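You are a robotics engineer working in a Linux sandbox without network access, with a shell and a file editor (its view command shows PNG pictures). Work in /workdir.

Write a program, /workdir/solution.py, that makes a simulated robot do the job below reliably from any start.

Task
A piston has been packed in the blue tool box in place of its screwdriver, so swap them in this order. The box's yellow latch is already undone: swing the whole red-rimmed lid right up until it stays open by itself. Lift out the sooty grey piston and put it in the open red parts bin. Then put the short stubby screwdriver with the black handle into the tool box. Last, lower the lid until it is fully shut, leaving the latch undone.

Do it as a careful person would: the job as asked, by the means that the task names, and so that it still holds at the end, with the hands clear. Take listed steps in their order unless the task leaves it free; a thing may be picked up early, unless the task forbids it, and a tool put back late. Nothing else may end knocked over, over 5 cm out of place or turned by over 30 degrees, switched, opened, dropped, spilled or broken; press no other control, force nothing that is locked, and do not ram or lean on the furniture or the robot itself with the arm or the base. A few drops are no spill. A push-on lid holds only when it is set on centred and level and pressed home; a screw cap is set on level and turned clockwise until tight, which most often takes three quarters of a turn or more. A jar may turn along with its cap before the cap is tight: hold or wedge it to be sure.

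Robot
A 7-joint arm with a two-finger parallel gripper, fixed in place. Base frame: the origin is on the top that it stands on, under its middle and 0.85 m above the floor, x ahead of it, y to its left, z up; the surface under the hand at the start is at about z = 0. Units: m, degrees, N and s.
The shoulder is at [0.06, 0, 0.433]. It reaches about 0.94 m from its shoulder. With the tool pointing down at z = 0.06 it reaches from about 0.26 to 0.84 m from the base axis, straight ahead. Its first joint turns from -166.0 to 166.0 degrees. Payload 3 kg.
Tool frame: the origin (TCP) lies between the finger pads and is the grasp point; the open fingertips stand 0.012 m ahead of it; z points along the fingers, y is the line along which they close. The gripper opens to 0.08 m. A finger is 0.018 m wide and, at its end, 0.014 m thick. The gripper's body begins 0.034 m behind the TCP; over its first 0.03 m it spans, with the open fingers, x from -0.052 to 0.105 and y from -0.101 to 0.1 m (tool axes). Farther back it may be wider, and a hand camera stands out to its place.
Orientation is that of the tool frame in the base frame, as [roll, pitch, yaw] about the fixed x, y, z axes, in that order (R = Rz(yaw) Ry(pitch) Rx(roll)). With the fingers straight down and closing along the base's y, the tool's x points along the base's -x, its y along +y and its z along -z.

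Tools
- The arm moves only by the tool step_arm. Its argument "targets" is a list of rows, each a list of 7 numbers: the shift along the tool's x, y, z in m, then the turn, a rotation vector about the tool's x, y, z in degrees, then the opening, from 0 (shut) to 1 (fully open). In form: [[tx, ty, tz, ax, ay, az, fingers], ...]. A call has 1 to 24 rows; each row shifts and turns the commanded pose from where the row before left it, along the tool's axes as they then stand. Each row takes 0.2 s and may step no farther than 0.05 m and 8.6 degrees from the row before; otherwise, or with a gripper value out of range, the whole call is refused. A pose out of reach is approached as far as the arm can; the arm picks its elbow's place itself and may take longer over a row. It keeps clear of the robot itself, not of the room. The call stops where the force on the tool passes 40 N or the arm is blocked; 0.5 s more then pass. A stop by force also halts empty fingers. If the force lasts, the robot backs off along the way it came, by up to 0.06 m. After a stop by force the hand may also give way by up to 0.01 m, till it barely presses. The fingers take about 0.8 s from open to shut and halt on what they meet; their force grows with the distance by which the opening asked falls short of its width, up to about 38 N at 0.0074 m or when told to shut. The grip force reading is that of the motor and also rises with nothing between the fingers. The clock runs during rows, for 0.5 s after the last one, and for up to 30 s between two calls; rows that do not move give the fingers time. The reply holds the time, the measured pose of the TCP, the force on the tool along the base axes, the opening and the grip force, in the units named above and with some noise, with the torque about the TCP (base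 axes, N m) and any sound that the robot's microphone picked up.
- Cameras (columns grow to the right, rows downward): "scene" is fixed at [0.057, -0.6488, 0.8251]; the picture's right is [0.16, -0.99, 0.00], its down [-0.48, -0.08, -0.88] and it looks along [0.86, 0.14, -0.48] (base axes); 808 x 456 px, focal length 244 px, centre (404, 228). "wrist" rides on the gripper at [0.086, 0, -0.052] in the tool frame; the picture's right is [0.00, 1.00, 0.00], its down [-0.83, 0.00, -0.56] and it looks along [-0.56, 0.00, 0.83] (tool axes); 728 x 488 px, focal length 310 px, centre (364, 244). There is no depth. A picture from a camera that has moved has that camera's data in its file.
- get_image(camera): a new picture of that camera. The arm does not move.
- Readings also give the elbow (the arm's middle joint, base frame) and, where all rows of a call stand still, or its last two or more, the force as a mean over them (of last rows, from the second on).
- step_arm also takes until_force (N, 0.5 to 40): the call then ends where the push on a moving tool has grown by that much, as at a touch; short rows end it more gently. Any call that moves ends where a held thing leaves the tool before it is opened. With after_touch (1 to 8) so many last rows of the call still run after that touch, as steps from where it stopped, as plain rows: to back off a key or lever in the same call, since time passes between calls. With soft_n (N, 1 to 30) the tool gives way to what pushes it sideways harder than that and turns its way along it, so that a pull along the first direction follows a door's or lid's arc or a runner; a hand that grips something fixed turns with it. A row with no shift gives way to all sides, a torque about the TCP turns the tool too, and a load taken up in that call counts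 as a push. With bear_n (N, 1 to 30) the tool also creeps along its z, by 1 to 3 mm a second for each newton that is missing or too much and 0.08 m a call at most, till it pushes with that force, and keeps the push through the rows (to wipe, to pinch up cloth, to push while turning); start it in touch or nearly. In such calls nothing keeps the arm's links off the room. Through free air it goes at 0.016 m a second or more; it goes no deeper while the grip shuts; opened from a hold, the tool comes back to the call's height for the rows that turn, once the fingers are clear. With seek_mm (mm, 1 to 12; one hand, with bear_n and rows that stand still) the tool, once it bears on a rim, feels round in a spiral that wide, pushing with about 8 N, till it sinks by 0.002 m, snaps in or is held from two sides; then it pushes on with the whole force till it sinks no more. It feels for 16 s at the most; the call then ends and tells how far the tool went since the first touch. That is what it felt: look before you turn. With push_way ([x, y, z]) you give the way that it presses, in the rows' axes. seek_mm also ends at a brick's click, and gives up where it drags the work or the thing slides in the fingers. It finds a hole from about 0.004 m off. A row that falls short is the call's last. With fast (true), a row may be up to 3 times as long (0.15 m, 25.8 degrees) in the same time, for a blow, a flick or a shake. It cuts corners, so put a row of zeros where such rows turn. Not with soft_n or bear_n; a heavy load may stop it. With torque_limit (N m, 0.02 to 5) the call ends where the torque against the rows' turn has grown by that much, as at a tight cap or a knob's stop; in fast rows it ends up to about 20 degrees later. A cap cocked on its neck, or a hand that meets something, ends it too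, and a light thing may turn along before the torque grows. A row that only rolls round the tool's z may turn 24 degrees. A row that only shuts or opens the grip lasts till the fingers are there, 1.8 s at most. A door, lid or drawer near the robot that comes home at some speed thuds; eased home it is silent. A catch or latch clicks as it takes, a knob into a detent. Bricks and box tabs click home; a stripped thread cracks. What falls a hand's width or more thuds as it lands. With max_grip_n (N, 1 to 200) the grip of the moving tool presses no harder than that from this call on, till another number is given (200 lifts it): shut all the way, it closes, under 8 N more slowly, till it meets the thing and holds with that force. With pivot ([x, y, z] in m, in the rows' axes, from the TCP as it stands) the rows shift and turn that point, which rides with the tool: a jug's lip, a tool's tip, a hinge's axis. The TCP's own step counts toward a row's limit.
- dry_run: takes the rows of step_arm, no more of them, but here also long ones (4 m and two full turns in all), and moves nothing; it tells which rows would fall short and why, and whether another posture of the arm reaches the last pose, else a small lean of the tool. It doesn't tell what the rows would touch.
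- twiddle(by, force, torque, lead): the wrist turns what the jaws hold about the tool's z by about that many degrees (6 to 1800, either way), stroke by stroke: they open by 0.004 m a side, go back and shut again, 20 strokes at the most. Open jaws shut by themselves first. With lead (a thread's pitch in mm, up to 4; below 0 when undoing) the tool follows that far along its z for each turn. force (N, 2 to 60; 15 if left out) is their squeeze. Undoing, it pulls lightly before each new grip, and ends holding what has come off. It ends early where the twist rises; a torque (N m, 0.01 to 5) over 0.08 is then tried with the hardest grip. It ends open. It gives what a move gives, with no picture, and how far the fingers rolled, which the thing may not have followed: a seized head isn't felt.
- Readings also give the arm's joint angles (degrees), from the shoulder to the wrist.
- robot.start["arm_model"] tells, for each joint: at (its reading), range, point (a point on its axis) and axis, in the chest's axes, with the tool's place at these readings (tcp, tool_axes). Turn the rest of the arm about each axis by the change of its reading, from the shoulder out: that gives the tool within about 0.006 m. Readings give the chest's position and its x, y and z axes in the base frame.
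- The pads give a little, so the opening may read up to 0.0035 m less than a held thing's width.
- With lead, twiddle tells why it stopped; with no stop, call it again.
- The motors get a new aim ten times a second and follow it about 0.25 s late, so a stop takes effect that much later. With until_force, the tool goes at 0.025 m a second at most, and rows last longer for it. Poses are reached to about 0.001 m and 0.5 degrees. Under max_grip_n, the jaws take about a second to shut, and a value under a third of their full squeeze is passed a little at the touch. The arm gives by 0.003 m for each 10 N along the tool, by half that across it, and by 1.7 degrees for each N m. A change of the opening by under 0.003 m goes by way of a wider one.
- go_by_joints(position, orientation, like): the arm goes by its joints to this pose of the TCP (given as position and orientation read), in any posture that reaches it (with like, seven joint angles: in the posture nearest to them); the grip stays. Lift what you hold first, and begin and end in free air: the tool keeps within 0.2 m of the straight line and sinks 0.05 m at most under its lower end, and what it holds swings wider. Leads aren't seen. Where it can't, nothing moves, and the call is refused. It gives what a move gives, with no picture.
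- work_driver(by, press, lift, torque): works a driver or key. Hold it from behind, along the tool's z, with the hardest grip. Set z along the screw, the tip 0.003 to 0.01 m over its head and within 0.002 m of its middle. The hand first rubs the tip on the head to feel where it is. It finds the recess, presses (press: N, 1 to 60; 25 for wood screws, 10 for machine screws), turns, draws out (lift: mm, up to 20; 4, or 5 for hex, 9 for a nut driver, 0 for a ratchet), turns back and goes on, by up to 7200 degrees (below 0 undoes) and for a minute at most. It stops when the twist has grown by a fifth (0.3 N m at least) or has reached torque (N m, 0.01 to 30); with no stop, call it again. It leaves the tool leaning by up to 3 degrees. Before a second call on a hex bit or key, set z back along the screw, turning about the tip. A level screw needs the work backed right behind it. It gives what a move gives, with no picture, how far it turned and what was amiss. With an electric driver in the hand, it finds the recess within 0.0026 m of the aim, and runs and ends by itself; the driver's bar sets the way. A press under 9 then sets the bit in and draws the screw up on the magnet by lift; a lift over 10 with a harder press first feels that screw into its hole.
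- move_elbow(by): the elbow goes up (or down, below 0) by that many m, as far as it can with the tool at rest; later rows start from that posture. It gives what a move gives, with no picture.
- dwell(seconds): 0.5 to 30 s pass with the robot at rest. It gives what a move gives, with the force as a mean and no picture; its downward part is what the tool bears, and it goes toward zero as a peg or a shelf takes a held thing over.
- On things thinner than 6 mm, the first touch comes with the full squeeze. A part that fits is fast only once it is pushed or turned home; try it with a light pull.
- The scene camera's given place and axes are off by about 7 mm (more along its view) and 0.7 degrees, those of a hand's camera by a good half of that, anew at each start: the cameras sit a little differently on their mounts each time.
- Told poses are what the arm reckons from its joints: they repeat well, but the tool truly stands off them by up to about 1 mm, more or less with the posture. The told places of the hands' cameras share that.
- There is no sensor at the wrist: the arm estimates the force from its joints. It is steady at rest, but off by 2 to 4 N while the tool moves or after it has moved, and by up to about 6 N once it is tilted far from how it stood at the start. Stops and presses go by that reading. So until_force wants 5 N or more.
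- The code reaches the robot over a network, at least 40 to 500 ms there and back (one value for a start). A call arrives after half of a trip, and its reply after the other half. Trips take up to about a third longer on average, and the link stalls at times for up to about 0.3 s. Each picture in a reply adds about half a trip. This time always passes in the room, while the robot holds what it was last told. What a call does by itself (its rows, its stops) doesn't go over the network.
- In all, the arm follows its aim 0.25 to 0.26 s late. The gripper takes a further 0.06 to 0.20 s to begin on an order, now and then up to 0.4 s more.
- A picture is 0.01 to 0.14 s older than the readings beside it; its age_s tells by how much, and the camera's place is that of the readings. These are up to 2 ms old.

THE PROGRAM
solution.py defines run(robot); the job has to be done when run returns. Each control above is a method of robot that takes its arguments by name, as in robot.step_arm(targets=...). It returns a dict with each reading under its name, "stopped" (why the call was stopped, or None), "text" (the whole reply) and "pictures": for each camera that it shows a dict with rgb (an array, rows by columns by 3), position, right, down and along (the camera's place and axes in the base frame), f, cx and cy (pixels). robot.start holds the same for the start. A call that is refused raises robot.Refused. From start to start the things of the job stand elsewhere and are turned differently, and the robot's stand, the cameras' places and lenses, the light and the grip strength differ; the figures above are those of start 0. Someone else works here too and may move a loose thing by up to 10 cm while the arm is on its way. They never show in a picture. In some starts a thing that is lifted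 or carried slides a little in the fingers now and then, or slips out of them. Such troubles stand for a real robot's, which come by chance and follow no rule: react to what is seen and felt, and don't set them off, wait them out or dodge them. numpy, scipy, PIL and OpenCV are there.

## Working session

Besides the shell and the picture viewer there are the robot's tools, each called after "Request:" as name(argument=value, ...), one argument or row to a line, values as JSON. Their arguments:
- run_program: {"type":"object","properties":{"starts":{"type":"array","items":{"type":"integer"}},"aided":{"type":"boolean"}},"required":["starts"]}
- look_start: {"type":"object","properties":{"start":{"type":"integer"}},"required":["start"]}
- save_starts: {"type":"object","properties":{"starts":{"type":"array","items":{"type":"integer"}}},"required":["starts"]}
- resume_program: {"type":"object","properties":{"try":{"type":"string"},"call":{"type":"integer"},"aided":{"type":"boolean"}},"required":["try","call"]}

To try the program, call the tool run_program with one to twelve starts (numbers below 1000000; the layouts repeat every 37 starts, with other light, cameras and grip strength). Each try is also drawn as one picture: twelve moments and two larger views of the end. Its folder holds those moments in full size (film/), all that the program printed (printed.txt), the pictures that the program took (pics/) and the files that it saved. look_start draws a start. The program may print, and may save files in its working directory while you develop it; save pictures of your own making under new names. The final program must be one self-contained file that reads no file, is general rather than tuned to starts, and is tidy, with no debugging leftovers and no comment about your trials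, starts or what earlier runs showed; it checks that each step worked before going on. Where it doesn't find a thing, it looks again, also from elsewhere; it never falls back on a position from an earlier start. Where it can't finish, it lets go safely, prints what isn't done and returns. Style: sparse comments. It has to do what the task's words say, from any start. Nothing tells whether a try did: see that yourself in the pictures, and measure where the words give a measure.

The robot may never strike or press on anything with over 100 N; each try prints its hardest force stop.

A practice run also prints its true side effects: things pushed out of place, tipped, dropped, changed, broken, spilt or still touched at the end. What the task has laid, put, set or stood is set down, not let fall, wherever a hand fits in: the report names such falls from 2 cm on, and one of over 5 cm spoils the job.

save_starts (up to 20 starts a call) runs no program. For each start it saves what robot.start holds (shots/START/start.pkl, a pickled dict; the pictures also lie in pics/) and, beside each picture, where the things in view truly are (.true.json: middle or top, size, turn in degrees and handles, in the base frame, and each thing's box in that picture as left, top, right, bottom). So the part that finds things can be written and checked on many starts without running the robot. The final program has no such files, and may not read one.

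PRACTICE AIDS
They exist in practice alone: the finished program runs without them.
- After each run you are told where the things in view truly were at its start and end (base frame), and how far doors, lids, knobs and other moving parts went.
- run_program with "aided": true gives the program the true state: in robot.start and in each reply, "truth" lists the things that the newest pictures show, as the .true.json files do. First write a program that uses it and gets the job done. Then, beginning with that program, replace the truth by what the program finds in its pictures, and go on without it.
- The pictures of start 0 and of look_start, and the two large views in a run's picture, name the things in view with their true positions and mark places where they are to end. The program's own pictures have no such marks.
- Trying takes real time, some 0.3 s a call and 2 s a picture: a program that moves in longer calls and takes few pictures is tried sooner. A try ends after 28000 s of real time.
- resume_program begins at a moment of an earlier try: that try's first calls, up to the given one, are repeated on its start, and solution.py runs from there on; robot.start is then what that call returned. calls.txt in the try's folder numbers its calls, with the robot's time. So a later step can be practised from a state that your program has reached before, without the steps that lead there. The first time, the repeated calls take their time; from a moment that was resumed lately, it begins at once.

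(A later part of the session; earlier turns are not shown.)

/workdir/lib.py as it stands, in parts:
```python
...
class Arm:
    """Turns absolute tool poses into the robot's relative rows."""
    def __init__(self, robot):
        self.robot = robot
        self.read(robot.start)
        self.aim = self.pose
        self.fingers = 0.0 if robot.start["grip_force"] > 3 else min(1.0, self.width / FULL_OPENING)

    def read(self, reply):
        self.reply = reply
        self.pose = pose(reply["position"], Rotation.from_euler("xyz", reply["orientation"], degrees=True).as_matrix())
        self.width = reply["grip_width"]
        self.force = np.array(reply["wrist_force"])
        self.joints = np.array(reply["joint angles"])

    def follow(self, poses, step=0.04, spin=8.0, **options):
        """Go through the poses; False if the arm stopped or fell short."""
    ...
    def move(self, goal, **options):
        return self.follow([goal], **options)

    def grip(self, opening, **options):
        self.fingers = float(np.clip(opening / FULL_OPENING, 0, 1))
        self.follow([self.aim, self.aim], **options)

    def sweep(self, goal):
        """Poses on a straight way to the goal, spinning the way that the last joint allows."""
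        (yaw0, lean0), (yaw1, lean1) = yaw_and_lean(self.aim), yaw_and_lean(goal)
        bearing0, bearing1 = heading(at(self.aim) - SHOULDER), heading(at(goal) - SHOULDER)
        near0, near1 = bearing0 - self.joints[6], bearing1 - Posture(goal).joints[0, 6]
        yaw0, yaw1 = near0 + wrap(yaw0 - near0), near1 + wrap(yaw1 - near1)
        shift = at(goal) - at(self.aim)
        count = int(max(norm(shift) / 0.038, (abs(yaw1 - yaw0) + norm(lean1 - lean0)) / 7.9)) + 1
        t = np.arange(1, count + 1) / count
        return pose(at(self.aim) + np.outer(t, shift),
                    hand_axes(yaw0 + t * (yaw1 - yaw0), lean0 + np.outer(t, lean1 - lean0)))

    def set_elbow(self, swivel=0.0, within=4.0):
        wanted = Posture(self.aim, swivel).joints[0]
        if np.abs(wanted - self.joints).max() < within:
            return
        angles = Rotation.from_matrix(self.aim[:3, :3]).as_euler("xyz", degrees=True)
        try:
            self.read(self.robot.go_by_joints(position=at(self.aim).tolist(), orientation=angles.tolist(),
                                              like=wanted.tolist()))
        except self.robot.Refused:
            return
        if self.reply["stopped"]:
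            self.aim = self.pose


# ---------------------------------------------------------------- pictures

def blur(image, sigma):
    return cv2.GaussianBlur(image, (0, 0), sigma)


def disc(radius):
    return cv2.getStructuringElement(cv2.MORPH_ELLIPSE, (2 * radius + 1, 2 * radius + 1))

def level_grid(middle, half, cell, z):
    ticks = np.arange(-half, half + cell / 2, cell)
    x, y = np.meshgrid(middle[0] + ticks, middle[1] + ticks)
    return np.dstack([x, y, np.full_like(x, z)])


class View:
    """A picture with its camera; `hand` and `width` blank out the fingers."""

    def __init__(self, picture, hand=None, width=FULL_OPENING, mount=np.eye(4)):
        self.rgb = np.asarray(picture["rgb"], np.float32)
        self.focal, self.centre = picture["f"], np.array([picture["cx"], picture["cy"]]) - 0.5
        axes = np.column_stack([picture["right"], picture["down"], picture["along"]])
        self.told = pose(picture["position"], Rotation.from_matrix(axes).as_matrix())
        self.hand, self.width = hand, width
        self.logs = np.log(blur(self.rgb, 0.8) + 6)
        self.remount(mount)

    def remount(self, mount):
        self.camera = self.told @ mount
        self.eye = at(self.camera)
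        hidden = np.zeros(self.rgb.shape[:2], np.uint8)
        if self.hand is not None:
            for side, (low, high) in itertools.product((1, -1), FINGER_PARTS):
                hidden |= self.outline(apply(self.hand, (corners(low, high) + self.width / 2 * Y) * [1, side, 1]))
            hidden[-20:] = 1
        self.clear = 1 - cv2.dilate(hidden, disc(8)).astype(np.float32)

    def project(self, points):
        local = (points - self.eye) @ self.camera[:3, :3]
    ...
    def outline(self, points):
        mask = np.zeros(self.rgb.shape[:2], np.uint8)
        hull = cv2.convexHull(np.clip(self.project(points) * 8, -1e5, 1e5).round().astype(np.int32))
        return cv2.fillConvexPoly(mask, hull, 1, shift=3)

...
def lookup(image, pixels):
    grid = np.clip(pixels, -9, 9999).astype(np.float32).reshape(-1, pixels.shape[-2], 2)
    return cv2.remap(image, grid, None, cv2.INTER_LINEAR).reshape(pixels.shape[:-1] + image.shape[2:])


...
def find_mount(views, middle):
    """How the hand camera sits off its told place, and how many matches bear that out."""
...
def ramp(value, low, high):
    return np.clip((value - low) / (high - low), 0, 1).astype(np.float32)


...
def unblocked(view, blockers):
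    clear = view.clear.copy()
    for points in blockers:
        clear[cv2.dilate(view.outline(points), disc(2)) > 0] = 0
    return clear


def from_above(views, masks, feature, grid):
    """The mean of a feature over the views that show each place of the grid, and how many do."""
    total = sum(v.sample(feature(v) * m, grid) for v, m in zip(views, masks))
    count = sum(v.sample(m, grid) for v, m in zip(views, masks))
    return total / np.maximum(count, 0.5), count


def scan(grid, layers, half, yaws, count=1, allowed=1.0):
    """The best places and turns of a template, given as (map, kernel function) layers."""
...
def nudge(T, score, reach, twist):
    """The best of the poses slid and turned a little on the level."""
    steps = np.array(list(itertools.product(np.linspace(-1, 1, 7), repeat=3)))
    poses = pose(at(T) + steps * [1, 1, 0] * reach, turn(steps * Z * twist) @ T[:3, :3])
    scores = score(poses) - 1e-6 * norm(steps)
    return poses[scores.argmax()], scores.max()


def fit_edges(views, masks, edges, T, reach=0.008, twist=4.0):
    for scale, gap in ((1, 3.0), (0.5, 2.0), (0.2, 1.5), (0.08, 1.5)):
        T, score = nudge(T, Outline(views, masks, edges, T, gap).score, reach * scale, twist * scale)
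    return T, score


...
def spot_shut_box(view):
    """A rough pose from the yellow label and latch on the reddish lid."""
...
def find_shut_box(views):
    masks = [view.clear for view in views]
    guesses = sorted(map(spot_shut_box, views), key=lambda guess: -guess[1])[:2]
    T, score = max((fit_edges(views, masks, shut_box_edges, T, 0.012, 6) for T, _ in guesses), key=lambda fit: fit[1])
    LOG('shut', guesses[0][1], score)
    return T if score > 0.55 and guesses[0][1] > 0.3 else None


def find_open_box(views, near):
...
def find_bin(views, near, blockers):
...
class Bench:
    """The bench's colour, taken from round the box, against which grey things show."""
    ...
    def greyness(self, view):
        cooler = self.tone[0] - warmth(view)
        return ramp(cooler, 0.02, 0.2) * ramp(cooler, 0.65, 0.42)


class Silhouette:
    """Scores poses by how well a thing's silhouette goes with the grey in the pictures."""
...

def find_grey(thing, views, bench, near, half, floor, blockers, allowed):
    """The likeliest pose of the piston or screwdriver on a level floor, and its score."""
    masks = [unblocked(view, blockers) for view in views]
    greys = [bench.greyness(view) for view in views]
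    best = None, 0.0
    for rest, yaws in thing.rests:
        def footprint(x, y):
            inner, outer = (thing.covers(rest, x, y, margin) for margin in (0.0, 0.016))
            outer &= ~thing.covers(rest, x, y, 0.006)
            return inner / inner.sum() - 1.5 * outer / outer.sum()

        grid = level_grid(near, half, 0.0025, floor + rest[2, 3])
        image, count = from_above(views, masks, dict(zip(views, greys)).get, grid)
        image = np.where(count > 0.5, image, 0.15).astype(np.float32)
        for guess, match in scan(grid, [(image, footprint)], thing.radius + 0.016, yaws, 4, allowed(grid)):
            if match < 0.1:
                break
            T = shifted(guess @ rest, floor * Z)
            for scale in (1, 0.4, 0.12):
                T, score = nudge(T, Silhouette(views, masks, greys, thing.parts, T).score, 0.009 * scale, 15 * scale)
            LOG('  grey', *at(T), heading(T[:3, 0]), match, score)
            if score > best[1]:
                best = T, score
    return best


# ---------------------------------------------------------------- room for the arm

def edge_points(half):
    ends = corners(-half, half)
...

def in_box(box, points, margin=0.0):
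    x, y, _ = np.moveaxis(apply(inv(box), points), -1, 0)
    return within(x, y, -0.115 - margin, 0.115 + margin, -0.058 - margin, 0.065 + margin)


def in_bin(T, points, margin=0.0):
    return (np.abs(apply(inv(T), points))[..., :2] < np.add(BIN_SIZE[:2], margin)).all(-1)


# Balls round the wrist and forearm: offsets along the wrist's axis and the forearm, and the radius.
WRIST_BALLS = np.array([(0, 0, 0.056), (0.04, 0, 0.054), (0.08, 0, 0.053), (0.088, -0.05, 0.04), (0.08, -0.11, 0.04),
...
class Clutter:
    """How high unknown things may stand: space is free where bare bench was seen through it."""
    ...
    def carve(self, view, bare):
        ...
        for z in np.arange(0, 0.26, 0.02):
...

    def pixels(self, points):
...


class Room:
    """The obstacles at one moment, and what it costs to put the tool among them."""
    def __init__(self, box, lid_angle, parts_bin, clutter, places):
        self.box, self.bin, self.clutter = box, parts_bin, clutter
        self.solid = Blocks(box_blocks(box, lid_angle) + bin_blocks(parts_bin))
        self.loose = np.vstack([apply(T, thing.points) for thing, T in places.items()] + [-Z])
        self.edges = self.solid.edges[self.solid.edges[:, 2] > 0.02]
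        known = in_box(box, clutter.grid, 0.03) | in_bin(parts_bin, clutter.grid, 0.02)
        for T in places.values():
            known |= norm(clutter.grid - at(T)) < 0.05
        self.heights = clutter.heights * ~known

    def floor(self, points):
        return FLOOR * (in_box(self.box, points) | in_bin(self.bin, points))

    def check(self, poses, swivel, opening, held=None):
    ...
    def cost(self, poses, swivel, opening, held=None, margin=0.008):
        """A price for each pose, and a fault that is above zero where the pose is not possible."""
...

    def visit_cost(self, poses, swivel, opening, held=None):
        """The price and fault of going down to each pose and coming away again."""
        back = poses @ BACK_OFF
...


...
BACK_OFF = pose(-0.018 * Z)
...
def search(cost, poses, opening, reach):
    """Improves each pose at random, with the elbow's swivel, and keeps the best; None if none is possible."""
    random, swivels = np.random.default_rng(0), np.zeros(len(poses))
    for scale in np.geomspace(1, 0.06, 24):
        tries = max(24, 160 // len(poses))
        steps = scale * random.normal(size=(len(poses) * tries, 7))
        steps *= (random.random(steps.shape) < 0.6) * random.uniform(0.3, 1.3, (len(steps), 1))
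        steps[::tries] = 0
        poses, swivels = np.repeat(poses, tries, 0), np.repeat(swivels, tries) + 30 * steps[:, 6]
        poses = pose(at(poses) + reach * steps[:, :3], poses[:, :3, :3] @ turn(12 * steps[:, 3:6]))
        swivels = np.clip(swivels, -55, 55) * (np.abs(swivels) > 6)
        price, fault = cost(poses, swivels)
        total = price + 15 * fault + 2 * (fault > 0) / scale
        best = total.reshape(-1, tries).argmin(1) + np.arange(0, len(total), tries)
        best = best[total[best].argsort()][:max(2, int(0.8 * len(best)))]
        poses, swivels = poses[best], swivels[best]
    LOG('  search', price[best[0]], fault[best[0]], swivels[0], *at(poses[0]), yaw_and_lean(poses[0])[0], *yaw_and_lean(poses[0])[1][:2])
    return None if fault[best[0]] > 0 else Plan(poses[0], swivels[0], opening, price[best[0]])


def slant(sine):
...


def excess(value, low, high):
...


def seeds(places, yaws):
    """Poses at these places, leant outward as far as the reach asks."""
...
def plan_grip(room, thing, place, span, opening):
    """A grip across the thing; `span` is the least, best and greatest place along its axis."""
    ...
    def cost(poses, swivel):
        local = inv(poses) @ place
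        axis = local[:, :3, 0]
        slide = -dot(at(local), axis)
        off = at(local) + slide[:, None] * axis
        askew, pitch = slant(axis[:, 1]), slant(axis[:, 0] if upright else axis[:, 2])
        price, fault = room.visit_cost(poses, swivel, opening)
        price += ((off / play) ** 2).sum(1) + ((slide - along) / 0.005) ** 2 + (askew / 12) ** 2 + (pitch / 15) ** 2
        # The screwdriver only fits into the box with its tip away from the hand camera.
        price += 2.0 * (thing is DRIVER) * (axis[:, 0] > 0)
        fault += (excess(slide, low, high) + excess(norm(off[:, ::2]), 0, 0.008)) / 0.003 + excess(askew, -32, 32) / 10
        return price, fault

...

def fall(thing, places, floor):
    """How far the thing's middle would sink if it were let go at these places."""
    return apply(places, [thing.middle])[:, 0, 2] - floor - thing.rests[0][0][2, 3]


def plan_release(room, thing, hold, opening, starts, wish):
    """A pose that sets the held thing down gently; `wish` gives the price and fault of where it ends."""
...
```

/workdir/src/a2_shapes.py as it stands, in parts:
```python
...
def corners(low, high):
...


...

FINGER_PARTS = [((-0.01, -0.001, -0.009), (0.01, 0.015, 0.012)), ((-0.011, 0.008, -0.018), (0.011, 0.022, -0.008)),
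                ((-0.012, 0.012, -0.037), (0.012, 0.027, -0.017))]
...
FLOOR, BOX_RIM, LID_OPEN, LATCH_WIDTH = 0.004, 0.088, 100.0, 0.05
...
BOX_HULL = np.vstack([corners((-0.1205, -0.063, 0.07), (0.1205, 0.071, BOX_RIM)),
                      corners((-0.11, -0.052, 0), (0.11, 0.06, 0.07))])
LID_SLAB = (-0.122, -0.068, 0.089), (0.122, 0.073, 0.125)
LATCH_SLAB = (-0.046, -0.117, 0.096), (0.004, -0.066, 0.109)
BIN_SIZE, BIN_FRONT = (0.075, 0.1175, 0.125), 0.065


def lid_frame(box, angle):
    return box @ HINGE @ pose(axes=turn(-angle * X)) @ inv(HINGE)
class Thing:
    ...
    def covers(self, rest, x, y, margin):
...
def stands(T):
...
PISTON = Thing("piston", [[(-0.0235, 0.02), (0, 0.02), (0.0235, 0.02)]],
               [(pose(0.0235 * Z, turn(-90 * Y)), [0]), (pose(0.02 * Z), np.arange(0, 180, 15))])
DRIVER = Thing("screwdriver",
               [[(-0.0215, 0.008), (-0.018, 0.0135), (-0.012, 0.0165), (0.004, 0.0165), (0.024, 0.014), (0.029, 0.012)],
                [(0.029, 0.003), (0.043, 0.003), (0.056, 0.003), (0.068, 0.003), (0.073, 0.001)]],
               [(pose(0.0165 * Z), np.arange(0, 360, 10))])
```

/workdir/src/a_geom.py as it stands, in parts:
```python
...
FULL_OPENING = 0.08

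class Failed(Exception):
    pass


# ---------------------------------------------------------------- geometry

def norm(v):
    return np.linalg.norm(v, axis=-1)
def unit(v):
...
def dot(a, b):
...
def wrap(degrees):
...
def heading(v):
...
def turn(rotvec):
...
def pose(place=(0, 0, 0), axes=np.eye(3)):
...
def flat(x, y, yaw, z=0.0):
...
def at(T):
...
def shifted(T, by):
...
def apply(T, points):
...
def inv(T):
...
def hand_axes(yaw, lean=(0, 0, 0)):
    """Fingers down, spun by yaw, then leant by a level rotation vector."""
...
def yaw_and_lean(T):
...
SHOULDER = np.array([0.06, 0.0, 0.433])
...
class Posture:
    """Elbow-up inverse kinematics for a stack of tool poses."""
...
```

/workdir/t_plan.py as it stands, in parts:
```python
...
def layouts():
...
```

```bash
cd /workdir && python - <<'F'
p='/workdir/src/b_arm.py';s=open(p).read()
a=s.index("    def sweep(")
s=s[:a]+'''    def sweep(self, goal):
        """Poses on a straight way to the goal, spinning the way that the last joint allows."""
        (yaw0, lean0), (yaw1, lean1) = yaw_and_lean(self.aim), yaw_and_lean(goal)
        bearing0, bearing1 = heading(at(self.aim) - SHOULDER), heading(at(goal) - SHOULDER)
        near0, near1 = bearing0 - self.joints[6], bearing1 - Posture(goal).joints[0, 6]
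        yaw0, yaw1 = near0 + wrap(yaw0 - near0), near1 + wrap(yaw1 - near1)
        shift = at(goal) - at(self.aim)
        t = np.linspace(0, 1, int(max(norm(shift) / 0.025, (abs(yaw1 - yaw0) + norm(lean1 - lean0)) / 7.9)) + 2)
        return pose(at(self.aim) + np.outer(t, shift),
                    hand_axes(yaw0 + t * (yaw1 - yaw0), lean0 + np.outer(t, lean1 - lean0)))

    def swivel(self):
        angles = np.arange(-90.0, 91.0)
        joints = Posture(np.repeat([self.pose], len(angles), 0), angles).joints
        return angles[norm(joints - self.joints).argmin()]

    def set_elbow(self, swivel=0.0):
        """Swings the elbow in short steps, so that the tool stays where it is."""
        now = self.swivel()
        angles = Rotation.from_matrix(self.aim[:3, :3]).as_euler("xyz", degrees=True)
        for step in np.linspace(now, swivel, int((abs(swivel - now) + 15) / 20) + 1)[1:]:
            try:
                self.read(self.robot.go_by_joints(position=at(self.aim).tolist(), orientation=angles.tolist(),
                                                  like=Posture(self.aim, step).joints[0].tolist()))
            except self.robot.Refused:
                LOG('elbow refused')
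                return
            LOG('elbow', now, step, self.swivel())
            if self.reply["stopped"]:
                self.aim = self.pose
                return


'''
s=s.replace('''                self.aim = self.pose
                return False''','''                LOG('STOP', self.reply["text"], *at(miss))
                self.aim = self.pose
                return False''')
open(p,'w').write(s)

p='/workdir/src/c_view.py';s=open(p).read()
s=s.replace('''`hand` and `width` blank out the fingers."""''','''`hand`, `width` and `held` blank out the fingers and what they hold."""''')
s=s.replace("mount=np.eye(4)):\n        self.rgb","mount=np.eye(4), held=None):\n        self.rgb")
s=s.replace("self.hand, self.width = hand, width","self.hand, self.width, self.held = hand, width, held")
s=s.replace("            hidden[-20:] = 1\n","            hidden[-20:] = 1\n        if self.held is not None:\n            hidden |= self.outline(apply(self.hand, self.held))\n")
open(p,'w').write(s)

p='/workdir/src/a_geom.py';s=open(p).read()
s=s.replace('''class Failed(Exception):
    pass
''','''class Failed(Exception):
    """The job cannot be finished."""


class Setback(Exception):
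    """A move did not go as planned; look and try again."""
''')
open(p,'w').write(s)

p='/workdir/src/e_plan.py';s=open(p).read()
s=s.replace('''    random, swivels = np.random.default_rng(0), np.zeros(len(poses))
''','''    price, fault = cost(poses, np.zeros(len(poses)))
    poses = poses[np.argsort(price + 15 * fault)[:12]]
    random, swivels = np.random.default_rng(0), np.zeros(len(poses))
''')
s=s.replace('''        price, fault = room.visit_cost(poses, swivel, opening)
''','''        if thing is PISTON and not upright:
            askew = 0.7 * ((askew + 45) % 90 - 45)
        price, fault = room.visit_cost(poses, swivel, opening)
''')
s=s.replace('''"""How far the thing's middle would sink if it were let go at these places."""
    return apply(places, [thing.middle])[:, 0, 2] - floor - thing.rests[0][0][2, 3]''','''"""How far the thing would sink if it were let go at these places."""
    return apply(places, [0 * X, thing.middle])[..., 2].max(1) - floor - thing.rests[0][0][2, 3]''')
a=s.index("def in_box(");b=s.index("# Balls round")
s=s[:a]+'''def inset(T, hollow, points):
    """How far inside the walls of the box or bin the points lie."""
    local = apply(inv(T), points)[..., :2]
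    return np.minimum(local - hollow[0], hollow[1] - local).min(-1)


'''+s[b:]
s=s.replace("in_box(box, clutter.grid, 0.03) | in_bin(parts_bin, clutter.grid, 0.02)","self.inset(clutter.grid) > -0.025")
s=s.replace('''    def floor(self, points):
        return FLOOR * (in_box(self.box, points) | in_bin(self.bin, points))
''','''    def inset(self, points):
        return np.maximum(inset(self.box, BOX_HOLLOW, points), inset(self.bin, BIN_HOLLOW, points))

    def floor(self, points):
        return FLOOR * (self.inset(points) > 0)
''')
s+='''def plan_way(room, sweep, swivels, opening, held):
    """The straight sweep, raised and bent round obstacles no more than needed."""
    start, goal = sweep[0], sweep[-1]
    aside = np.outer(np.sin(np.linspace(0, np.pi, len(sweep))), np.cross(Z, at(goal) - at(start)))
    steps = np.linspace(0, 1, 5)[:, None]
    best = np.inf, None
    for height, bend in itertools.product(np.arange(0.05, 0.42, 0.025), (0, -0.2, 0.2, -0.45, 0.45)):
        way = shifted(sweep, bend * aside)
        way[:, 2, 3] = np.maximum(way[:, 2, 3], height)
        poses = np.vstack([shifted(start, steps * (at(way[0]) - at(start))), way,
                           shifted(goal, steps * (at(way[-1]) - at(goal)))])
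        swivel = np.repeat([swivels[0], 0, swivels[1]], [len(steps), len(way), len(steps)])
        price, fault = room.cost(poses, swivel, opening, held, margin=0.028)
        price = price[len(steps):-len(steps)]
        total = price.max() + price.mean() + 15 * fault.sum() + way[:, 2, 3].mean() / 0.1 + abs(bend)
        if total < best[0]:
            best = total, way
    LOG('  way', best[0], best[1][:, 2, 3].max())
    return best[1]


def plan_lookout(now, point, height):
    """A pose that puts the hand camera as nearly over the point as the reach allows."""
    spins = np.arange(-180, 180, 15)
    axes = hand_axes(yaw_and_lean(now)[0] + spins) @ turn(15 * Y)
    out = (point - axes @ HAND_CAMERA - SHOULDER) * [1, 1, 0]
    reach = np.clip(norm(out), 0.3, 0.76 + 0.2 * dot(axes[..., 2], unit(out)))
    poses = pose(SHOULDER * [1, 1, 0] + unit(out) * reach[:, None] + height * Z, axes)
    return poses[np.argmin(np.abs(norm(out) - reach) / 0.06 + np.abs(spins) / 90 + 99 * (Posture(poses).ease < 0.5))]


'''
open(p,'w').write(s)

p='/workdir/src/a2_shapes.py';s=open(p).read()
s=s.replace("FINGER_PARTS = [","HAND_CAMERA = np.array([0.086, 0, -0.052])\nFINGER_PARTS = [")
s=s.replace("BIN_SIZE, BIN_FRONT = (0.075, 0.1175, 0.125), 0.065\n","BIN_SIZE, BIN_FRONT = (0.075, 0.1175, 0.125), 0.065\nBIN_HULL = corners((-0.075, -0.1175, 0), BIN_SIZE)\nBOX_HOLLOW, BIN_HOLLOW = ((-0.115, -0.058), (0.115, 0.065)), ((-0.071, -0.113), (0.071, 0.113))\n")
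s=s.replace("[(0.029, 0.003), (0.043, 0.003), (0.056, 0.003), (0.068, 0.003), (0.073, 0.001)]]","[(x, 0.003) for x in np.linspace(0.029, 0.068, 6)] + [(0.073, 0.001)]]")
open(p,'w').write(s)

p='/workdir/src/d_find.py';s=open(p).read()
a=s.index("def find_grey(")
s=s[:a]+'''def find_grey(thing, views, bench, near, half, floor, blockers, allowed):
    """Likely poses of the piston or screwdriver with their scores, the best first."""
    masks = [unblocked(view, blockers) for view in views]
    greys = [bench.greyness(view) for view in views]
    found = []
    for rest, yaws in thing.rests:
        def footprint(x, y):
            inner, outer = (thing.covers(rest, x, y, margin) for margin in (0.0, 0.016))
            outer &= ~thing.covers(rest, x, y, 0.006)
            return inner / inner.sum() - 1.5 * outer / outer.sum()

        def fit(T):
            for scale in (1, 0.5, 0.25, 0.1):
                T, score = nudge(T, Silhouette(views, masks, greys, thing.parts, T).score, 0.009 * scale, 18 * scale)
            return T, score

        grid = level_grid(near, half, 0.0025, rest[2, 3])
        image, count = from_above(views, masks, dict(zip(views, greys)).get, grid)
        image = np.where(count > 0.5, image, 0.15).astype(np.float32)
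        for guess, match in scan(grid, [(image, footprint)], thing.radius + 0.016, yaws, 4, allowed(grid)):
            if match > 0.2:
                starts = [guess, guess @ flat(0.004, 0, 180)] if thing is DRIVER else [guess]
                T, score = max((fit(shifted(T @ rest, floor(at(T)) * Z)) for T in starts), key=lambda f: f[1])
                LOG('  grey', thing.name, *at(T), heading(T[:3, 0]), match, score)
                found.append((T, 0.75 * score + 0.25 * match))
    return sorted(found, key=lambda f: -f[1])


'''
open(p,'w').write(s)
F
cat > src/f_job.py <<'F'
# ---------------------------------------------------------------- the job

LATCH_GRIP = pose((-0.021, -0.1, 0.101), hand_axes(90, 48 * X))
BOX_LOOKOUT = pose((0, -0.02, 0.3), hand_axes(90, -16 * X))
TOUR = [(0.32, 0, 0), (0.35, 0.25, 0), (0.1, 0.25, 0), (-0.15, 0.2, 0), (-0.2, -0.05, 0), (0.1, -0.12, 0)]
HOVER, HIGH, TOUCH = 0.12, 0.33, 8


class Job:
    def __init__(self, robot):
        self.robot, self.arm = robot, Arm(robot)
        self.mount = np.eye(4)
        self.box = self.bin = self.bench = self.clutter = None
        self.lid = 0.0
        self.places, self.last_seen = {}, {}
        self.held = self.hold = self.held_width = None

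    # -- what is known

    def room(self, lid=None):
        return Room(self.box, self.lid if lid is None else lid, self.bin, self.clutter, self.places)

    def load(self):
        return apply(self.hold, self.held.points) if self.held else None

    def lid_hull(self):
        return apply(lid_frame(self.box, self.lid), corners(*LID_SLAB))

    def home(self, thing):
        return (self.bin, BIN_HOLLOW) if thing is PISTON else (self.box, BOX_HOLLOW)

    # -- moving

    def go(self, poses, **options):
        """Follows the poses and checks the hold; False if the arm stopped early."""
        done = self.arm.follow(poses, **options)
        if self.held and not done:
            self.arm.read(self.robot.dwell(seconds=1.0))
        if self.held and self.arm.width < 0.5 * self.held_width:
            self.last_seen[self.held], self.held = at(self.arm.pose) * [1, 1, 0], None
            raise Setback("a thing slipped out of the fingers")
        return done

    def must_go(self, poses, **options):
        if not self.go(poses, **options):
            raise Setback("the arm was stopped")

    def travel(self, goal, swivel=0.0):
        way = self.arm.sweep(goal)
        if self.bin is not None:
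            way = plan_way(self.room(), way, (self.arm.swivel(), swivel), self.arm.width, self.load())
        if norm(at(way[0]) - at(self.arm.aim)) > 0.001:
            self.must_go(way[:1], step=0.02)
        if len(way) > 3:
            self.arm.set_elbow(0.0)
        self.must_go(way[1:])
        self.arm.set_elbow(swivel)
        if norm(at(way[-1]) - at(goal)) > 0.001:
            self.must_go([goal], step=0.02)

    def lower(self, goal):
        """Goes down to the goal by feel; returns by how much it stopped short."""
        if self.go([goal @ BACK_OFF], step=0.01, until_force=TOUCH):
            self.go([goal], step=0.002, until_force=TOUCH)
        LOG('lowered', *(at(self.arm.pose) - at(goal)), *self.arm.force)
        return norm(at(self.arm.pose) - at(goal))

    def come_away(self, rise=0.025):
        back = self.arm.aim @ BACK_OFF
        self.must_go([back, shifted(back, rise * Z)], step=0.007)

    # -- looking

    def look(self):
        picture = self.robot.get_image(camera="wrist")["pictures"]["wrist"]
        view = View(picture, self.arm.pose, self.arm.width, self.mount, self.load())
        SAVE(self, view, picture)
        if self.clutter:
            self.clutter.carve(view, self.bench.bare(view))
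        return view

    def look_from(self, T):
        if not self.held:
            self.arm.fingers = 1.0
        self.travel(T)
        return self.look()

    def look_at(self, point, height=HIGH):
        return self.look_from(plan_lookout(self.arm.aim, point, height))

    def box_guesses(self):
        start = self.robot.start["pictures"]
        views = [View(start["scene"]), View(start["wrist"], self.arm.pose, self.arm.width)]
        yield max(map(spot_shut_box, views), key=lambda guess: guess[1])
        for bearing in (0, -40, -80, -20, 40, 80):
            yield spot_shut_box(self.look_from(flat(0, 0, bearing) @ pose((0.48, 0, 0.42), hand_axes(0, 20 * Y))))

    def survey(self):
        for guess, match in self.box_guesses():
            LOG('guess', *at(guess), match)
            if match < 0.3 or not 0.3 < norm(at(guess)) < 0.75:
                continue
            ahead = flat(0, 0, heading(at(guess)))
            views = [self.look_from(ahead @ pose((norm(at(guess)), 0, 0.36), hand_axes(0, 25 * Y)))]
            box = find_shut_box(views)
            if box is None:
                continue
            views += [self.look_from(T) for T in (ahead @ pose((0.68, 0.08, HIGH), hand_axes(0, 12 * Y)),
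                                                  ahead @ pose((0.75, -0.02, HIGH), hand_axes(90, -12 * X)),
                                                  box @ BOX_LOOKOUT)]
            self.mount, support = find_mount(views, at(box))
            LOG('mount', support)
            for view in views:
                view.remount(self.mount)
            self.box = find_shut_box(views[-1:])
            if self.box is not None:
                break
        else:
            raise Failed("the tool box was not found")
        blockers = [self.lid_hull(), apply(self.box, BOX_HULL)]
        self.bench, self.clutter = Bench(views, self.box, blockers), Clutter(at(self.box))
        for view in views:
            self.clutter.carve(view, self.bench.bare(view))
        guess = find_bin(views, at(self.box), blockers)
        self.see_bin(apply(self.box, TOUR[1]) if guess is None else at(guess))
        found = self.candidates(DRIVER, views[:3], at(self.box), 0.58)
        self.last_seen[DRIVER] = at(found[0][0]) if found else apply(self.box, TOUR[0])

    def see_bin(self, near):
        blockers = [self.lid_hull(), apply(self.box, BOX_HULL)]
        for point in [near, *apply(self.box, TOUR)]:
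            views = [self.look_at(point)]
            guess = find_bin(views, point, blockers)
            if guess is not None:
                aside = at(guess) + 0.1 * unit(at(self.box) - at(guess)) * (norm(at(guess) - point) < 0.06)
                found = find_bin(views + [self.look_at(aside)], point, blockers)
                if found is not None:
                    self.bin = found
                    return
        raise Failed("the parts bin was not found")

    def see_box(self):
        """Finds the box afresh, and whether its lid is open or shut."""
        for aside in ((0, 0, 0), (0, 0, 0), (0.08, -0.03, 0.08), (-0.08, -0.03, 0.08), (0, 0.08, 0.1), (0, 0, 0)):
            views = [self.look_from(self.box @ shifted(BOX_LOOKOUT, aside))]
            shut = find_shut_box(views)
            found = find_open_box(views, at(self.box)) if shut is None else shut
            if found is not None:
                moved = norm(at(found) - at(self.box))
                self.box, self.lid = found, LID_OPEN * (shut is None)
                LOG('box', *at(found), heading(found[:3, 0]), self.lid)
                if moved < 0.02:
                    return
        raise Failed("the tool box was not seen with its lid right open or shut")

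    def candidates(self, thing, views, near, half):
        room = self.room()

        def allowed(grid):
            free = norm(grid - SHOULDER) < 1.05
            for other, T in self.places.items():
                free &= (norm(grid - at(T)) > 0.03) | (other is thing)
            return free

        return find_grey(thing, views, self.bench, near, half, room.floor, [self.lid_hull()], allowed)

    def recognise(self, thing, view, near):
        """Notes the thing's place if this close view shows it."""
        found = self.candidates(thing, [view], near, 0.16)
        if found and found[0][1] > 0.7:
            self.places[thing], self.last_seen[thing] = found[0][0], at(found[0][0])
            return True
        return False

    def locate(self, thing):
        self.places.pop(thing, None)
        ruled_out = [np.full(3, np.inf)]
        for point in [self.last_seen[thing], at(self.box), at(self.bin), *apply(self.box, TOUR)]:
            for T, score in self.candidates(thing, [self.look_at(point)], point, 0.35)[:3]:
                if score > 0.55 and norm(ruled_out - at(T)).min() > 0.02:
                    if self.recognise(thing, self.look_at(at(T), 0.24), at(T)):
                        return
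                    ruled_out.append(at(T))
        raise Failed(f"the {thing.name} was not found")

    # -- the lid

    def set_lid(self, angle):
        for _ in range(4):
            self.see_box()
            if self.lid == angle:
                return
            try:
                self.swing_lid()
            except Setback:
                self.arm.grip(FULL_OPENING)
                self.go([self.arm.aim @ pose(-0.05 * Z)], step=0.015)
        raise Failed("the lid would not stay where it was put")

    def swing_lid(self):
        angles = np.linspace(LID_OPEN, 0.5, 48) if self.lid else np.linspace(0, LID_OPEN - 2, 25)
        arc = [lid_frame(self.box, angle) @ LATCH_GRIP for angle in angles]
        self.travel(arc[0] @ pose(-0.05 * Z))
        self.must_go(arc[:1], step=0.01, until_force=TOUCH)
        self.arm.grip(0, max_grip_n=12)
        if abs(self.arm.width - LATCH_WIDTH) > 0.006:
            raise Setback("the latch was missed")
        self.must_go(arc[1:])
        self.arm.grip(FULL_OPENING)
        self.must_go([arc[-1] @ pose(-0.05 * Z)], step=0.015)

    # -- picking up and setting down

    def choose_grip(self, thing, lid=None, high=False):
        place, room = self.places[thing], self.room(lid)
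        if thing is DRIVER:
            handle, shaft = (-0.01, 0, 0.02), (0.041, 0.046, 0.066)
            ways = [(handle, 0.06, 0), (handle, FULL_OPENING, 3), (shaft, 0.03, 4)]
        else:
            span = (0.005, 0.025 if high else 0.015, 0.028) if stands(place) else (-0.012, 0, 0.012)
            ways = [(span, 0.064, 0), (span, FULL_OPENING, 1)]
        best = None
        for span, opening, extra in ways:
            if best is None or best.price > extra + 1:
                plan = plan_grip(room, thing, place, span, opening)
                if plan and (best is None or plan.price + extra < best.price):
                    best = plan._replace(price=plan.price + extra)
        return best

    def pick(self, thing, plan):
        """Grips the thing, unless a last look shows that it lies otherwise than planned."""
        planned = self.places[thing]
        self.arm.fingers = 1.0
        self.travel(shifted(plan.pose @ BACK_OFF, HOVER * Z), plan.swivel)
        if not self.recognise(thing, self.look(), at(planned)):
            del self.places[thing]
            return
        place = self.places[thing]
        shift, turned = at(place) - at(planned), np.degrees(norm(np.cross(place[:3, 0], planned[:3, 0])))
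        LOG('pick', thing.name, *shift, turned, *at(place), heading(place[:3, 0]))
        if norm(shift) > 0.004 or turned > (5 if thing is DRIVER else 25) or (
                thing is DRIVER and place[:3, 0] @ planned[:3, 0] < 0):
            return
        goal = shifted(plan.pose, shift)
        self.arm.grip(plan.opening, max_grip_n=200)
        if self.lower(goal) > 0.005:
            raise Setback("the hand met something on its way down")
        self.arm.grip(0)
        del self.places[thing]
        hold = settled(inv(self.arm.pose) @ place, thing)
        LOG('gripped', self.arm.width, *at(hold), *hold[:3, 0], *self.arm.force)
        if self.arm.width < (0.001 if norm(at(hold)) > 0.035 else 0.02):
            raise Setback("the fingers closed on nothing")
        self.held, self.hold, self.held_width = thing, hold, self.arm.width
        self.clutter.heights[norm(self.clutter.grid - apply(place, thing.middle)) < 0.05] = 0
        self.come_away()

    def set_down(self, plan):
        """Lowers the held thing and lets go, provided that it would not fall far."""
        if self.lower(plan.pose) > 0.02:
            raise Setback("the hand met something on its way down")
        thing, self.held = self.held, None
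        self.last_seen[thing] = at(self.arm.pose @ self.hold)
        self.arm.grip(plan.opening)
        self.come_away()

    def plan_home(self, thing, hold, width):
        T, hollow = self.home(thing)
        yaw = heading(T[:3, 0])
        if thing is PISTON:
            inside = apply(T, [(x, y, 0.05) for x in (-0.03, 0.03) for y in (-0.05, -0.01)])
            over = apply(T, [(0, y, 0.095) for y in (-0.07, 0.07)])
            starts = np.vstack([seeds(inside, [yaw, yaw + 180]), seeds(over, [yaw + 90, yaw - 90])])
        else:
            starts = seeds(apply(T, [(0, y, 0.025) for y in (-0.022, -0.01, 0.01)]), [yaw + 85, yaw + 95])

        def wish(places):
            room_left = inset(T, hollow, apply(places, thing.points[::3])).min(1)
            return ramp(room_left, 0.015, 0) ** 2, excess(room_left, 0.004, 1) / 0.004

        return plan_release(self.room(LID_OPEN if thing is DRIVER else None), thing, hold, width + 0.016, starts, wish)

    def put_home(self, plan):
        """Puts the held thing into the bin or box, unless a last look shows that this has moved."""
        self.travel(shifted(plan.pose @ BACK_OFF, HOVER * Z), plan.swivel)
        view, into_bin, (planned, _) = self.look(), self.held is PISTON, self.home(self.held)
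        mask = unblocked(view, [self.lid_hull()] * into_bin)
        found, score = fit_edges([view], [mask], bin_edges if into_bin else open_box_edges, planned, 0.004, 2)
        change = inv(planned) @ found
        LOG('put', score, *at(change), heading(change[:3, 0]))
        if score < 0.6:
            return self.see_bin(at(self.bin)) if into_bin else self.see_box()
        self.set_down(plan._replace(pose=found @ inv(planned) @ plan.pose))

    def put_aside(self):
        """Lays the screwdriver on bare bench, where it can be gripped as the box needs it."""
        room, lid_open = self.room(), self.room(LID_OPEN)
        bare = cv2.distanceTransform((self.clutter.heights == 0).astype(np.uint8), cv2.DIST_L2, 5) * Clutter.CELL
        here = at(self.arm.pose) * [1, 1, 0]

        def wish(places):
            free = lookup(bare, self.clutter.pixels(apply(places, [-0.01 * X, 0.05 * X]))).min(1)
            grips = pose(at(places) * [1, 1, 0] + 0.018 * Z, hand_axes(heading(places[:, :3, 0])))
            price, fault = lid_open.cost(shifted(grips, 0.006 * Z), 0, FULL_OPENING, margin=0.02)
            price += norm(at(places) - here) / 0.1 + 3 * ramp(free, 0.08, 0.03) ** 2
            price += 3 * ramp(Posture(grips).ease, 3, 0)
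            return price, fault + excess(free, 0.03, 1) / 0.01

        spots = self.clutter.grid[::3, ::3][bare[::3, ::3] > 0.03]
        spots = spots[np.argsort(norm(spots - here) + 3 * excess(norm(spots - SHOULDER), 0, 0.85))[:24]]
        starts = [flat(x, y, yaw, 0.017) @ inv(self.hold) for x, y, _ in spots for yaw in range(0, 360, 20)]
        plan = starts and plan_release(room, DRIVER, self.hold, self.arm.width + 0.016, np.array(starts), wish)
        if not plan:
            raise Failed("there is no room to lay the screwdriver down")
        self.travel(shifted(plan.pose @ BACK_OFF, 0.025 * Z), plan.swivel)
        self.set_down(plan)

    def deliver(self):
        thing = self.held
        plan = self.plan_home(thing, self.hold, self.arm.width)
        if thing is DRIVER and not (self.lid and plan and plan.price < 2 and norm(at(self.hold)) < 0.008):
            self.put_aside()
        elif plan:
            self.put_home(plan)
        else:
            raise Failed("the parts bin is out of reach")

    def fetch(self, thing):
        high = False
        if thing is PISTON:
            plan = self.plan_home(thing, pose(0.015 * Z, turn(90 * Y)), thing.width)
            high = plan is None or plan.price > 3
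        plan = self.choose_grip(thing, LID_OPEN, high)
        if plan and thing is DRIVER and not self.lid:
            return self.set_lid(LID_OPEN)
        if not plan and inset(self.box, BOX_HOLLOW, at(self.places[thing])) < 0:
            plan = self.choose_grip(thing, 0, high)
            if plan and self.lid:
                self.set_lid(0)
        if not plan:
            raise Failed(f"the {thing.name} cannot be gripped where it lies")
        self.pick(thing, plan)

    def persist(self, thing, step):
        """Repeats the step, which returns True once nothing is left to do, through slips and stops."""
        for _ in range(24):
            try:
                if self.held:
                    self.deliver()
                    continue
                if thing not in self.places:
                    self.locate(thing)
                if step():
                    return
            except Setback as setback:
                LOG('SETBACK', str(setback))
                self.recover()
        raise Failed(f"the {thing.name} could not be brought to its place")

    def recover(self):
        self.arm.move(shifted(self.arm.aim, max(0, 0.16 - self.arm.aim[2, 3]) * Z), step=0.015)

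    # -- the steps

    def make_room(self):
        """Moves the screwdriver first if the open lid would keep the hand from it."""
        def step():
            plan = self.choose_grip(DRIVER, LID_OPEN)
            if plan and plan.price < 4:
                return True
            now = self.choose_grip(DRIVER)
            if not now or (plan and plan.price < now.price + 3):
                return True
            self.pick(DRIVER, now)

        self.persist(DRIVER, step)

    def open_box(self):
        self.survey()
        self.make_room()
        self.set_lid(LID_OPEN)
        self.last_seen[PISTON] = at(self.box)

    def bring(self, thing):
        def step():
            if inset(*self.home(thing), apply(self.places[thing], thing.points)).min() > -0.004:
                return True
            self.fetch(thing)

        self.persist(thing, step)

    def let_go(self):
        if self.held:
            self.arm.move(shifted(self.arm.aim, -self.arm.aim[2, 3] * Z), step=0.005, until_force=TOUCH)
        self.arm.grip(self.arm.width + 0.016)
        self.arm.move(shifted(self.arm.aim, max(0, HIGH - self.arm.aim[2, 3]) * Z), step=0.015)


def run(robot):
    job = Job(robot)
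    steps = [("open the lid", job.open_box),
             ("put the piston into the parts bin", lambda: job.bring(PISTON)),
             ("put the screwdriver into the tool box", lambda: job.bring(DRIVER)),
             ("shut the lid", lambda: job.set_lid(0))]
    for number, (_, step) in enumerate(steps):
        try:
            step()
        except (Failed, Setback, robot.Refused) as trouble:
            job.let_go()
            print(f"Stopped because {trouble}. Not done: " + "; ".join(name for name, _ in steps[number:]) + ".")
            return
F
python - <<'F'
p='/workdir/src/e_plan.py';s=open(p).read()
s=s.replace('''def fall(thing''','''def settled(hold, thing):
    """The thing's pose in the hand once the closing fingers have centred and squared it."""
    axis = hold[:3, 0]
    square = np.sign(axis[1]) * Y if thing is PISTON and abs(axis[1]) > 0.7 else unit(axis * [1, 0, 1])
    slide = -at(hold) @ axis
    twist = turn(unit(np.cross(axis, square)) * slant(norm(np.cross(axis, square))))
    return pose((at(hold) + slide * (axis - square)) * [1, 0, 1], twist @ hold[:3, :3])


def fall(thing''')
open(p,'w').write(s)
F
cat > dev_tail.py <<'F'


import pickle as _pk
_N = [0, None]
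def LOG(*a):
    with open('log.txt', 'a') as f:
        t = _N[1].arm.reply['clock'] if _N[1] else 0
        print('%.0f' % t, *[('%.4f' % x if abs(x) < 1 else '%.1f' % x) if isinstance(x, (float, np.floating)) else x for x in a], file=f)
def SAVE(job, view, picture):
    _N[0] += 1; _N[1] = job
    LOG('look', _N[0])
    _pk.dump(dict(pic=picture, T=view.hand, w=view.width, mount=job.mount, held=view.held, box=job.box, bin=job.bin, lid=job.lid, tone=job.bench and job.bench.tone), open('p%d.pkl' % _N[0], 'wb'))
F
cat > mk.sh <<'F'
sh mklib.sh
cat src/a_geom.py src/a2_shapes.py src/[b-z]_*.py dev_tail.py > solution.py
F
sh mk.sh
cat > t_start.py <<'F'
from lib import *
import pickle
from t_plan import layouts
for s,(B,N,S) in layouts().items():
    d=pickle.load(open(f'shots/{s}/start.pkl','rb'))
    T=pose(d["position"], Rotation.from_euler("xyz", d["orientation"], degrees=True).as_matrix())
    g=[spot_shut_box(v) for v in (View(d['pictures']['scene']),View(d['pictures']['wrist'],T))]
    print(s,*['%.2f/%.0f'%(m,norm(at(G)-at(B))*1000) for G,m in g],end=' | ')
F
python t_start.py; df -h /workdir | tail -1
```

```text
0 1.14/26 0.41/22 | 1 1.27/24 0.84/9 | 2 0.71/17 0.53/225 | 3 0.78/27 0.93/9 | 4 1.15/9 0.79/2 | 5 1.05/10 0.69/5 | 6 0.62/12 0.50/280 | 7 0.94/26 0.49/222 | 8 1.11/9 1.09/7 | 9 1.10/13 1.10/5 | 10 1.18/9 1.08/7 | 11 0.99/9 1.21/13 | 12 1.17/21 0.72/9 | 13 1.07/7 0.47/13 | 14 0.79/14 0.52/2 | 15 1.14/16 0.97/7 | 16 0.98/2 0.53/222 | 17 1.14/24 0.55/15 | 18 1.13/16 0.62/3 | 19 1.33/7 1.09/11 | 20 1.14/14 1.10/7 | 21 0.71/23 0.51/125 | 22 1.13/23 0.53/26 | 23 1.15/31 0.79/7 | 24 0.83/24 0.62/6 | 25 0.76/16 0.82/12 | 26 0.96/11 0.52/24 | 27 1.17/17 0.48/58 | 28 0.95/28 0.80/9 | 29 1.27/9 1.12/7 | 30 1.16/12 1.01/11 | 31 0.67/33 0.61/201 | 32 0.90/9 0.62/223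 | 33 1.13/10 0.96/5 | 34 0.97/18 0.80/5 | 35 1.06/7 0.57/216 | 36 1.08/21 0.62/2 | /dev/vda        252G  1.9G   80G   3% /
```

```bash
cd /workdir && python - <<'F'
p='/workdir/src/f_job.py';s=open(p).read()
s=s.replace('''        picture = self.robot.get_image(camera="wrist")["pictures"]["wrist"]
        view = View(picture, self.arm.pose, self.arm.width, self.mount, self.load())
        SAVE(self, view, picture)
''','''        reply = self.robot.get_image(camera="wrist")
        view = View(reply["pictures"]["wrist"], self.arm.pose, self.arm.width, self.mount, self.load())
        SAVE(self, view, reply)
''')
s=s.replace('''        start = self.robot.start["pictures"]
        views = [View(start["scene"]), View(start["wrist"], self.arm.pose, self.arm.width)]
        yield max(map(spot_shut_box, views), key=lambda guess: guess[1])
''','''        yield spot_shut_box(View(self.robot.start["pictures"]["scene"]))
''')
open(p,'w').write(s)
p='/workdir/dev_tail.py';s=open(p).read()
s=s.replace("view, picture):","view, reply):").replace("pic=picture,","pic=reply['pictures']['wrist'], truth=reply.get('truth'),")
s+='''    for t in reply.get('truth') or []:
        if t['name'] in ('stubby screwdriver', 'piston') or 'piston' in t['name']:
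            LOG('   truth', t['name'], t.get('handles', [t['centre']])[0], t['yaw'], t['tilt'])
'''
open(p,'w').write(s)
F
sh mk.sh
```

```text
(no output)
```

Request:
run_program(
  starts=[3],
  aided=true,
)

```text
start 3: the program ran to its end; ended at 216 s after 102 calls; force stops 0; side effects: none; picture: runs/011_start3/film.png
truly, at the start (base frame, m): tool box lid middle [0.55, 0.004, 0.096], turned to -0.0 degrees (shut 0.0, open 100.0); stubby screwdriver middle [0.798, -0.068, 0.017], turned 113.0 degrees; yellow latch middle [0.529, -0.093, 0.102], turned to 79.8 degrees (shut 0.0, open 80.0); left red clip middle [0.574, -0.066, 0.104], turned to -0.0 degrees (shut 0.0, open 80.0); clear organiser cover middle [0.551, 0.004, 0.118], turned to -0.0 degrees (shut 0.0, open 85.0); right red clip middle [0.624, -0.066, 0.104], turned to -0.0 degrees (shut 0.0, open 80.0)
truly, at the end (base frame, m): tool box lid middle [0.545, 0.0, 0.096], turned to -0.0 degrees (shut 0.0, open 100.0); sooty piston middle [0.685, 0.234, 0.028], turned -87.0 degrees; clear organiser cover middle [0.546, 0.0, 0.118], turned to -0.0 degrees (shut 0.0, open 85.0); left red clip middle [0.568, -0.07, 0.104], turned to -0.0 degrees (shut 0.0, open 80.0); yellow latch middle [0.522, -0.096, 0.102], turned to 79.4 degrees (shut 0.0, open 80.0); right red clip middle [0.618, -0.071, 0.104], turned to -0.0 degrees (shut 0.0, open 80.0); blue tool box middle [0.545, -0.003, 0.044], turned -1.0 degrees; new air filter middle [0.45, 0.15, 0.027], turned 4.0 degrees; open grease tin middle [0.59, 0.16, 0.018], turned 0.0 degrees; measuring jug middle [0.47, 0.3, 0.073], turned 20.0 degrees; new spark plug middle [0.28, 0.16, 0.044], turned 0.0 degrees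; spark plug stand middle [0.28, 0.16, 0.011], turned 0.0 degrees; parts bin middle [0.72, 0.27, 0.063], turned 0.0 degrees
truly, parts that move: tool box lid turns from 0 (shut) to 100 (open) degrees: -0 at the start, -0 to 100 on the way, -0 at the end; yellow latch turns from 0 (shut) to 80 (open) degrees: 79.8 at the start, 77.6 to 79.9 on the way, 79.4 at the end; left red clip turns from 0 (shut) to 80 (open) degrees: -0 at the start, -0 to -0 on the way, -0 at the end; clear organiser cover turns from 0 (shut) to 85 (open) degrees: -0 at the start, -0 to 0.4 on the way, -0 at the end; right red clip turns from 0 (shut) to 80 (open) degrees: -0 at the start, -0 to -0 on the way, -0 at the end; kitchen scale tare button slides from 0 (shut) to 2 (open) mm: -0 at the start, -0 to -0 on the way, -0 at the end; degreaser bottle trigger turns from 0 (shut) to 20 (open) degrees: -0 at the start, -0 to -0 on the way, -0 at the end
```

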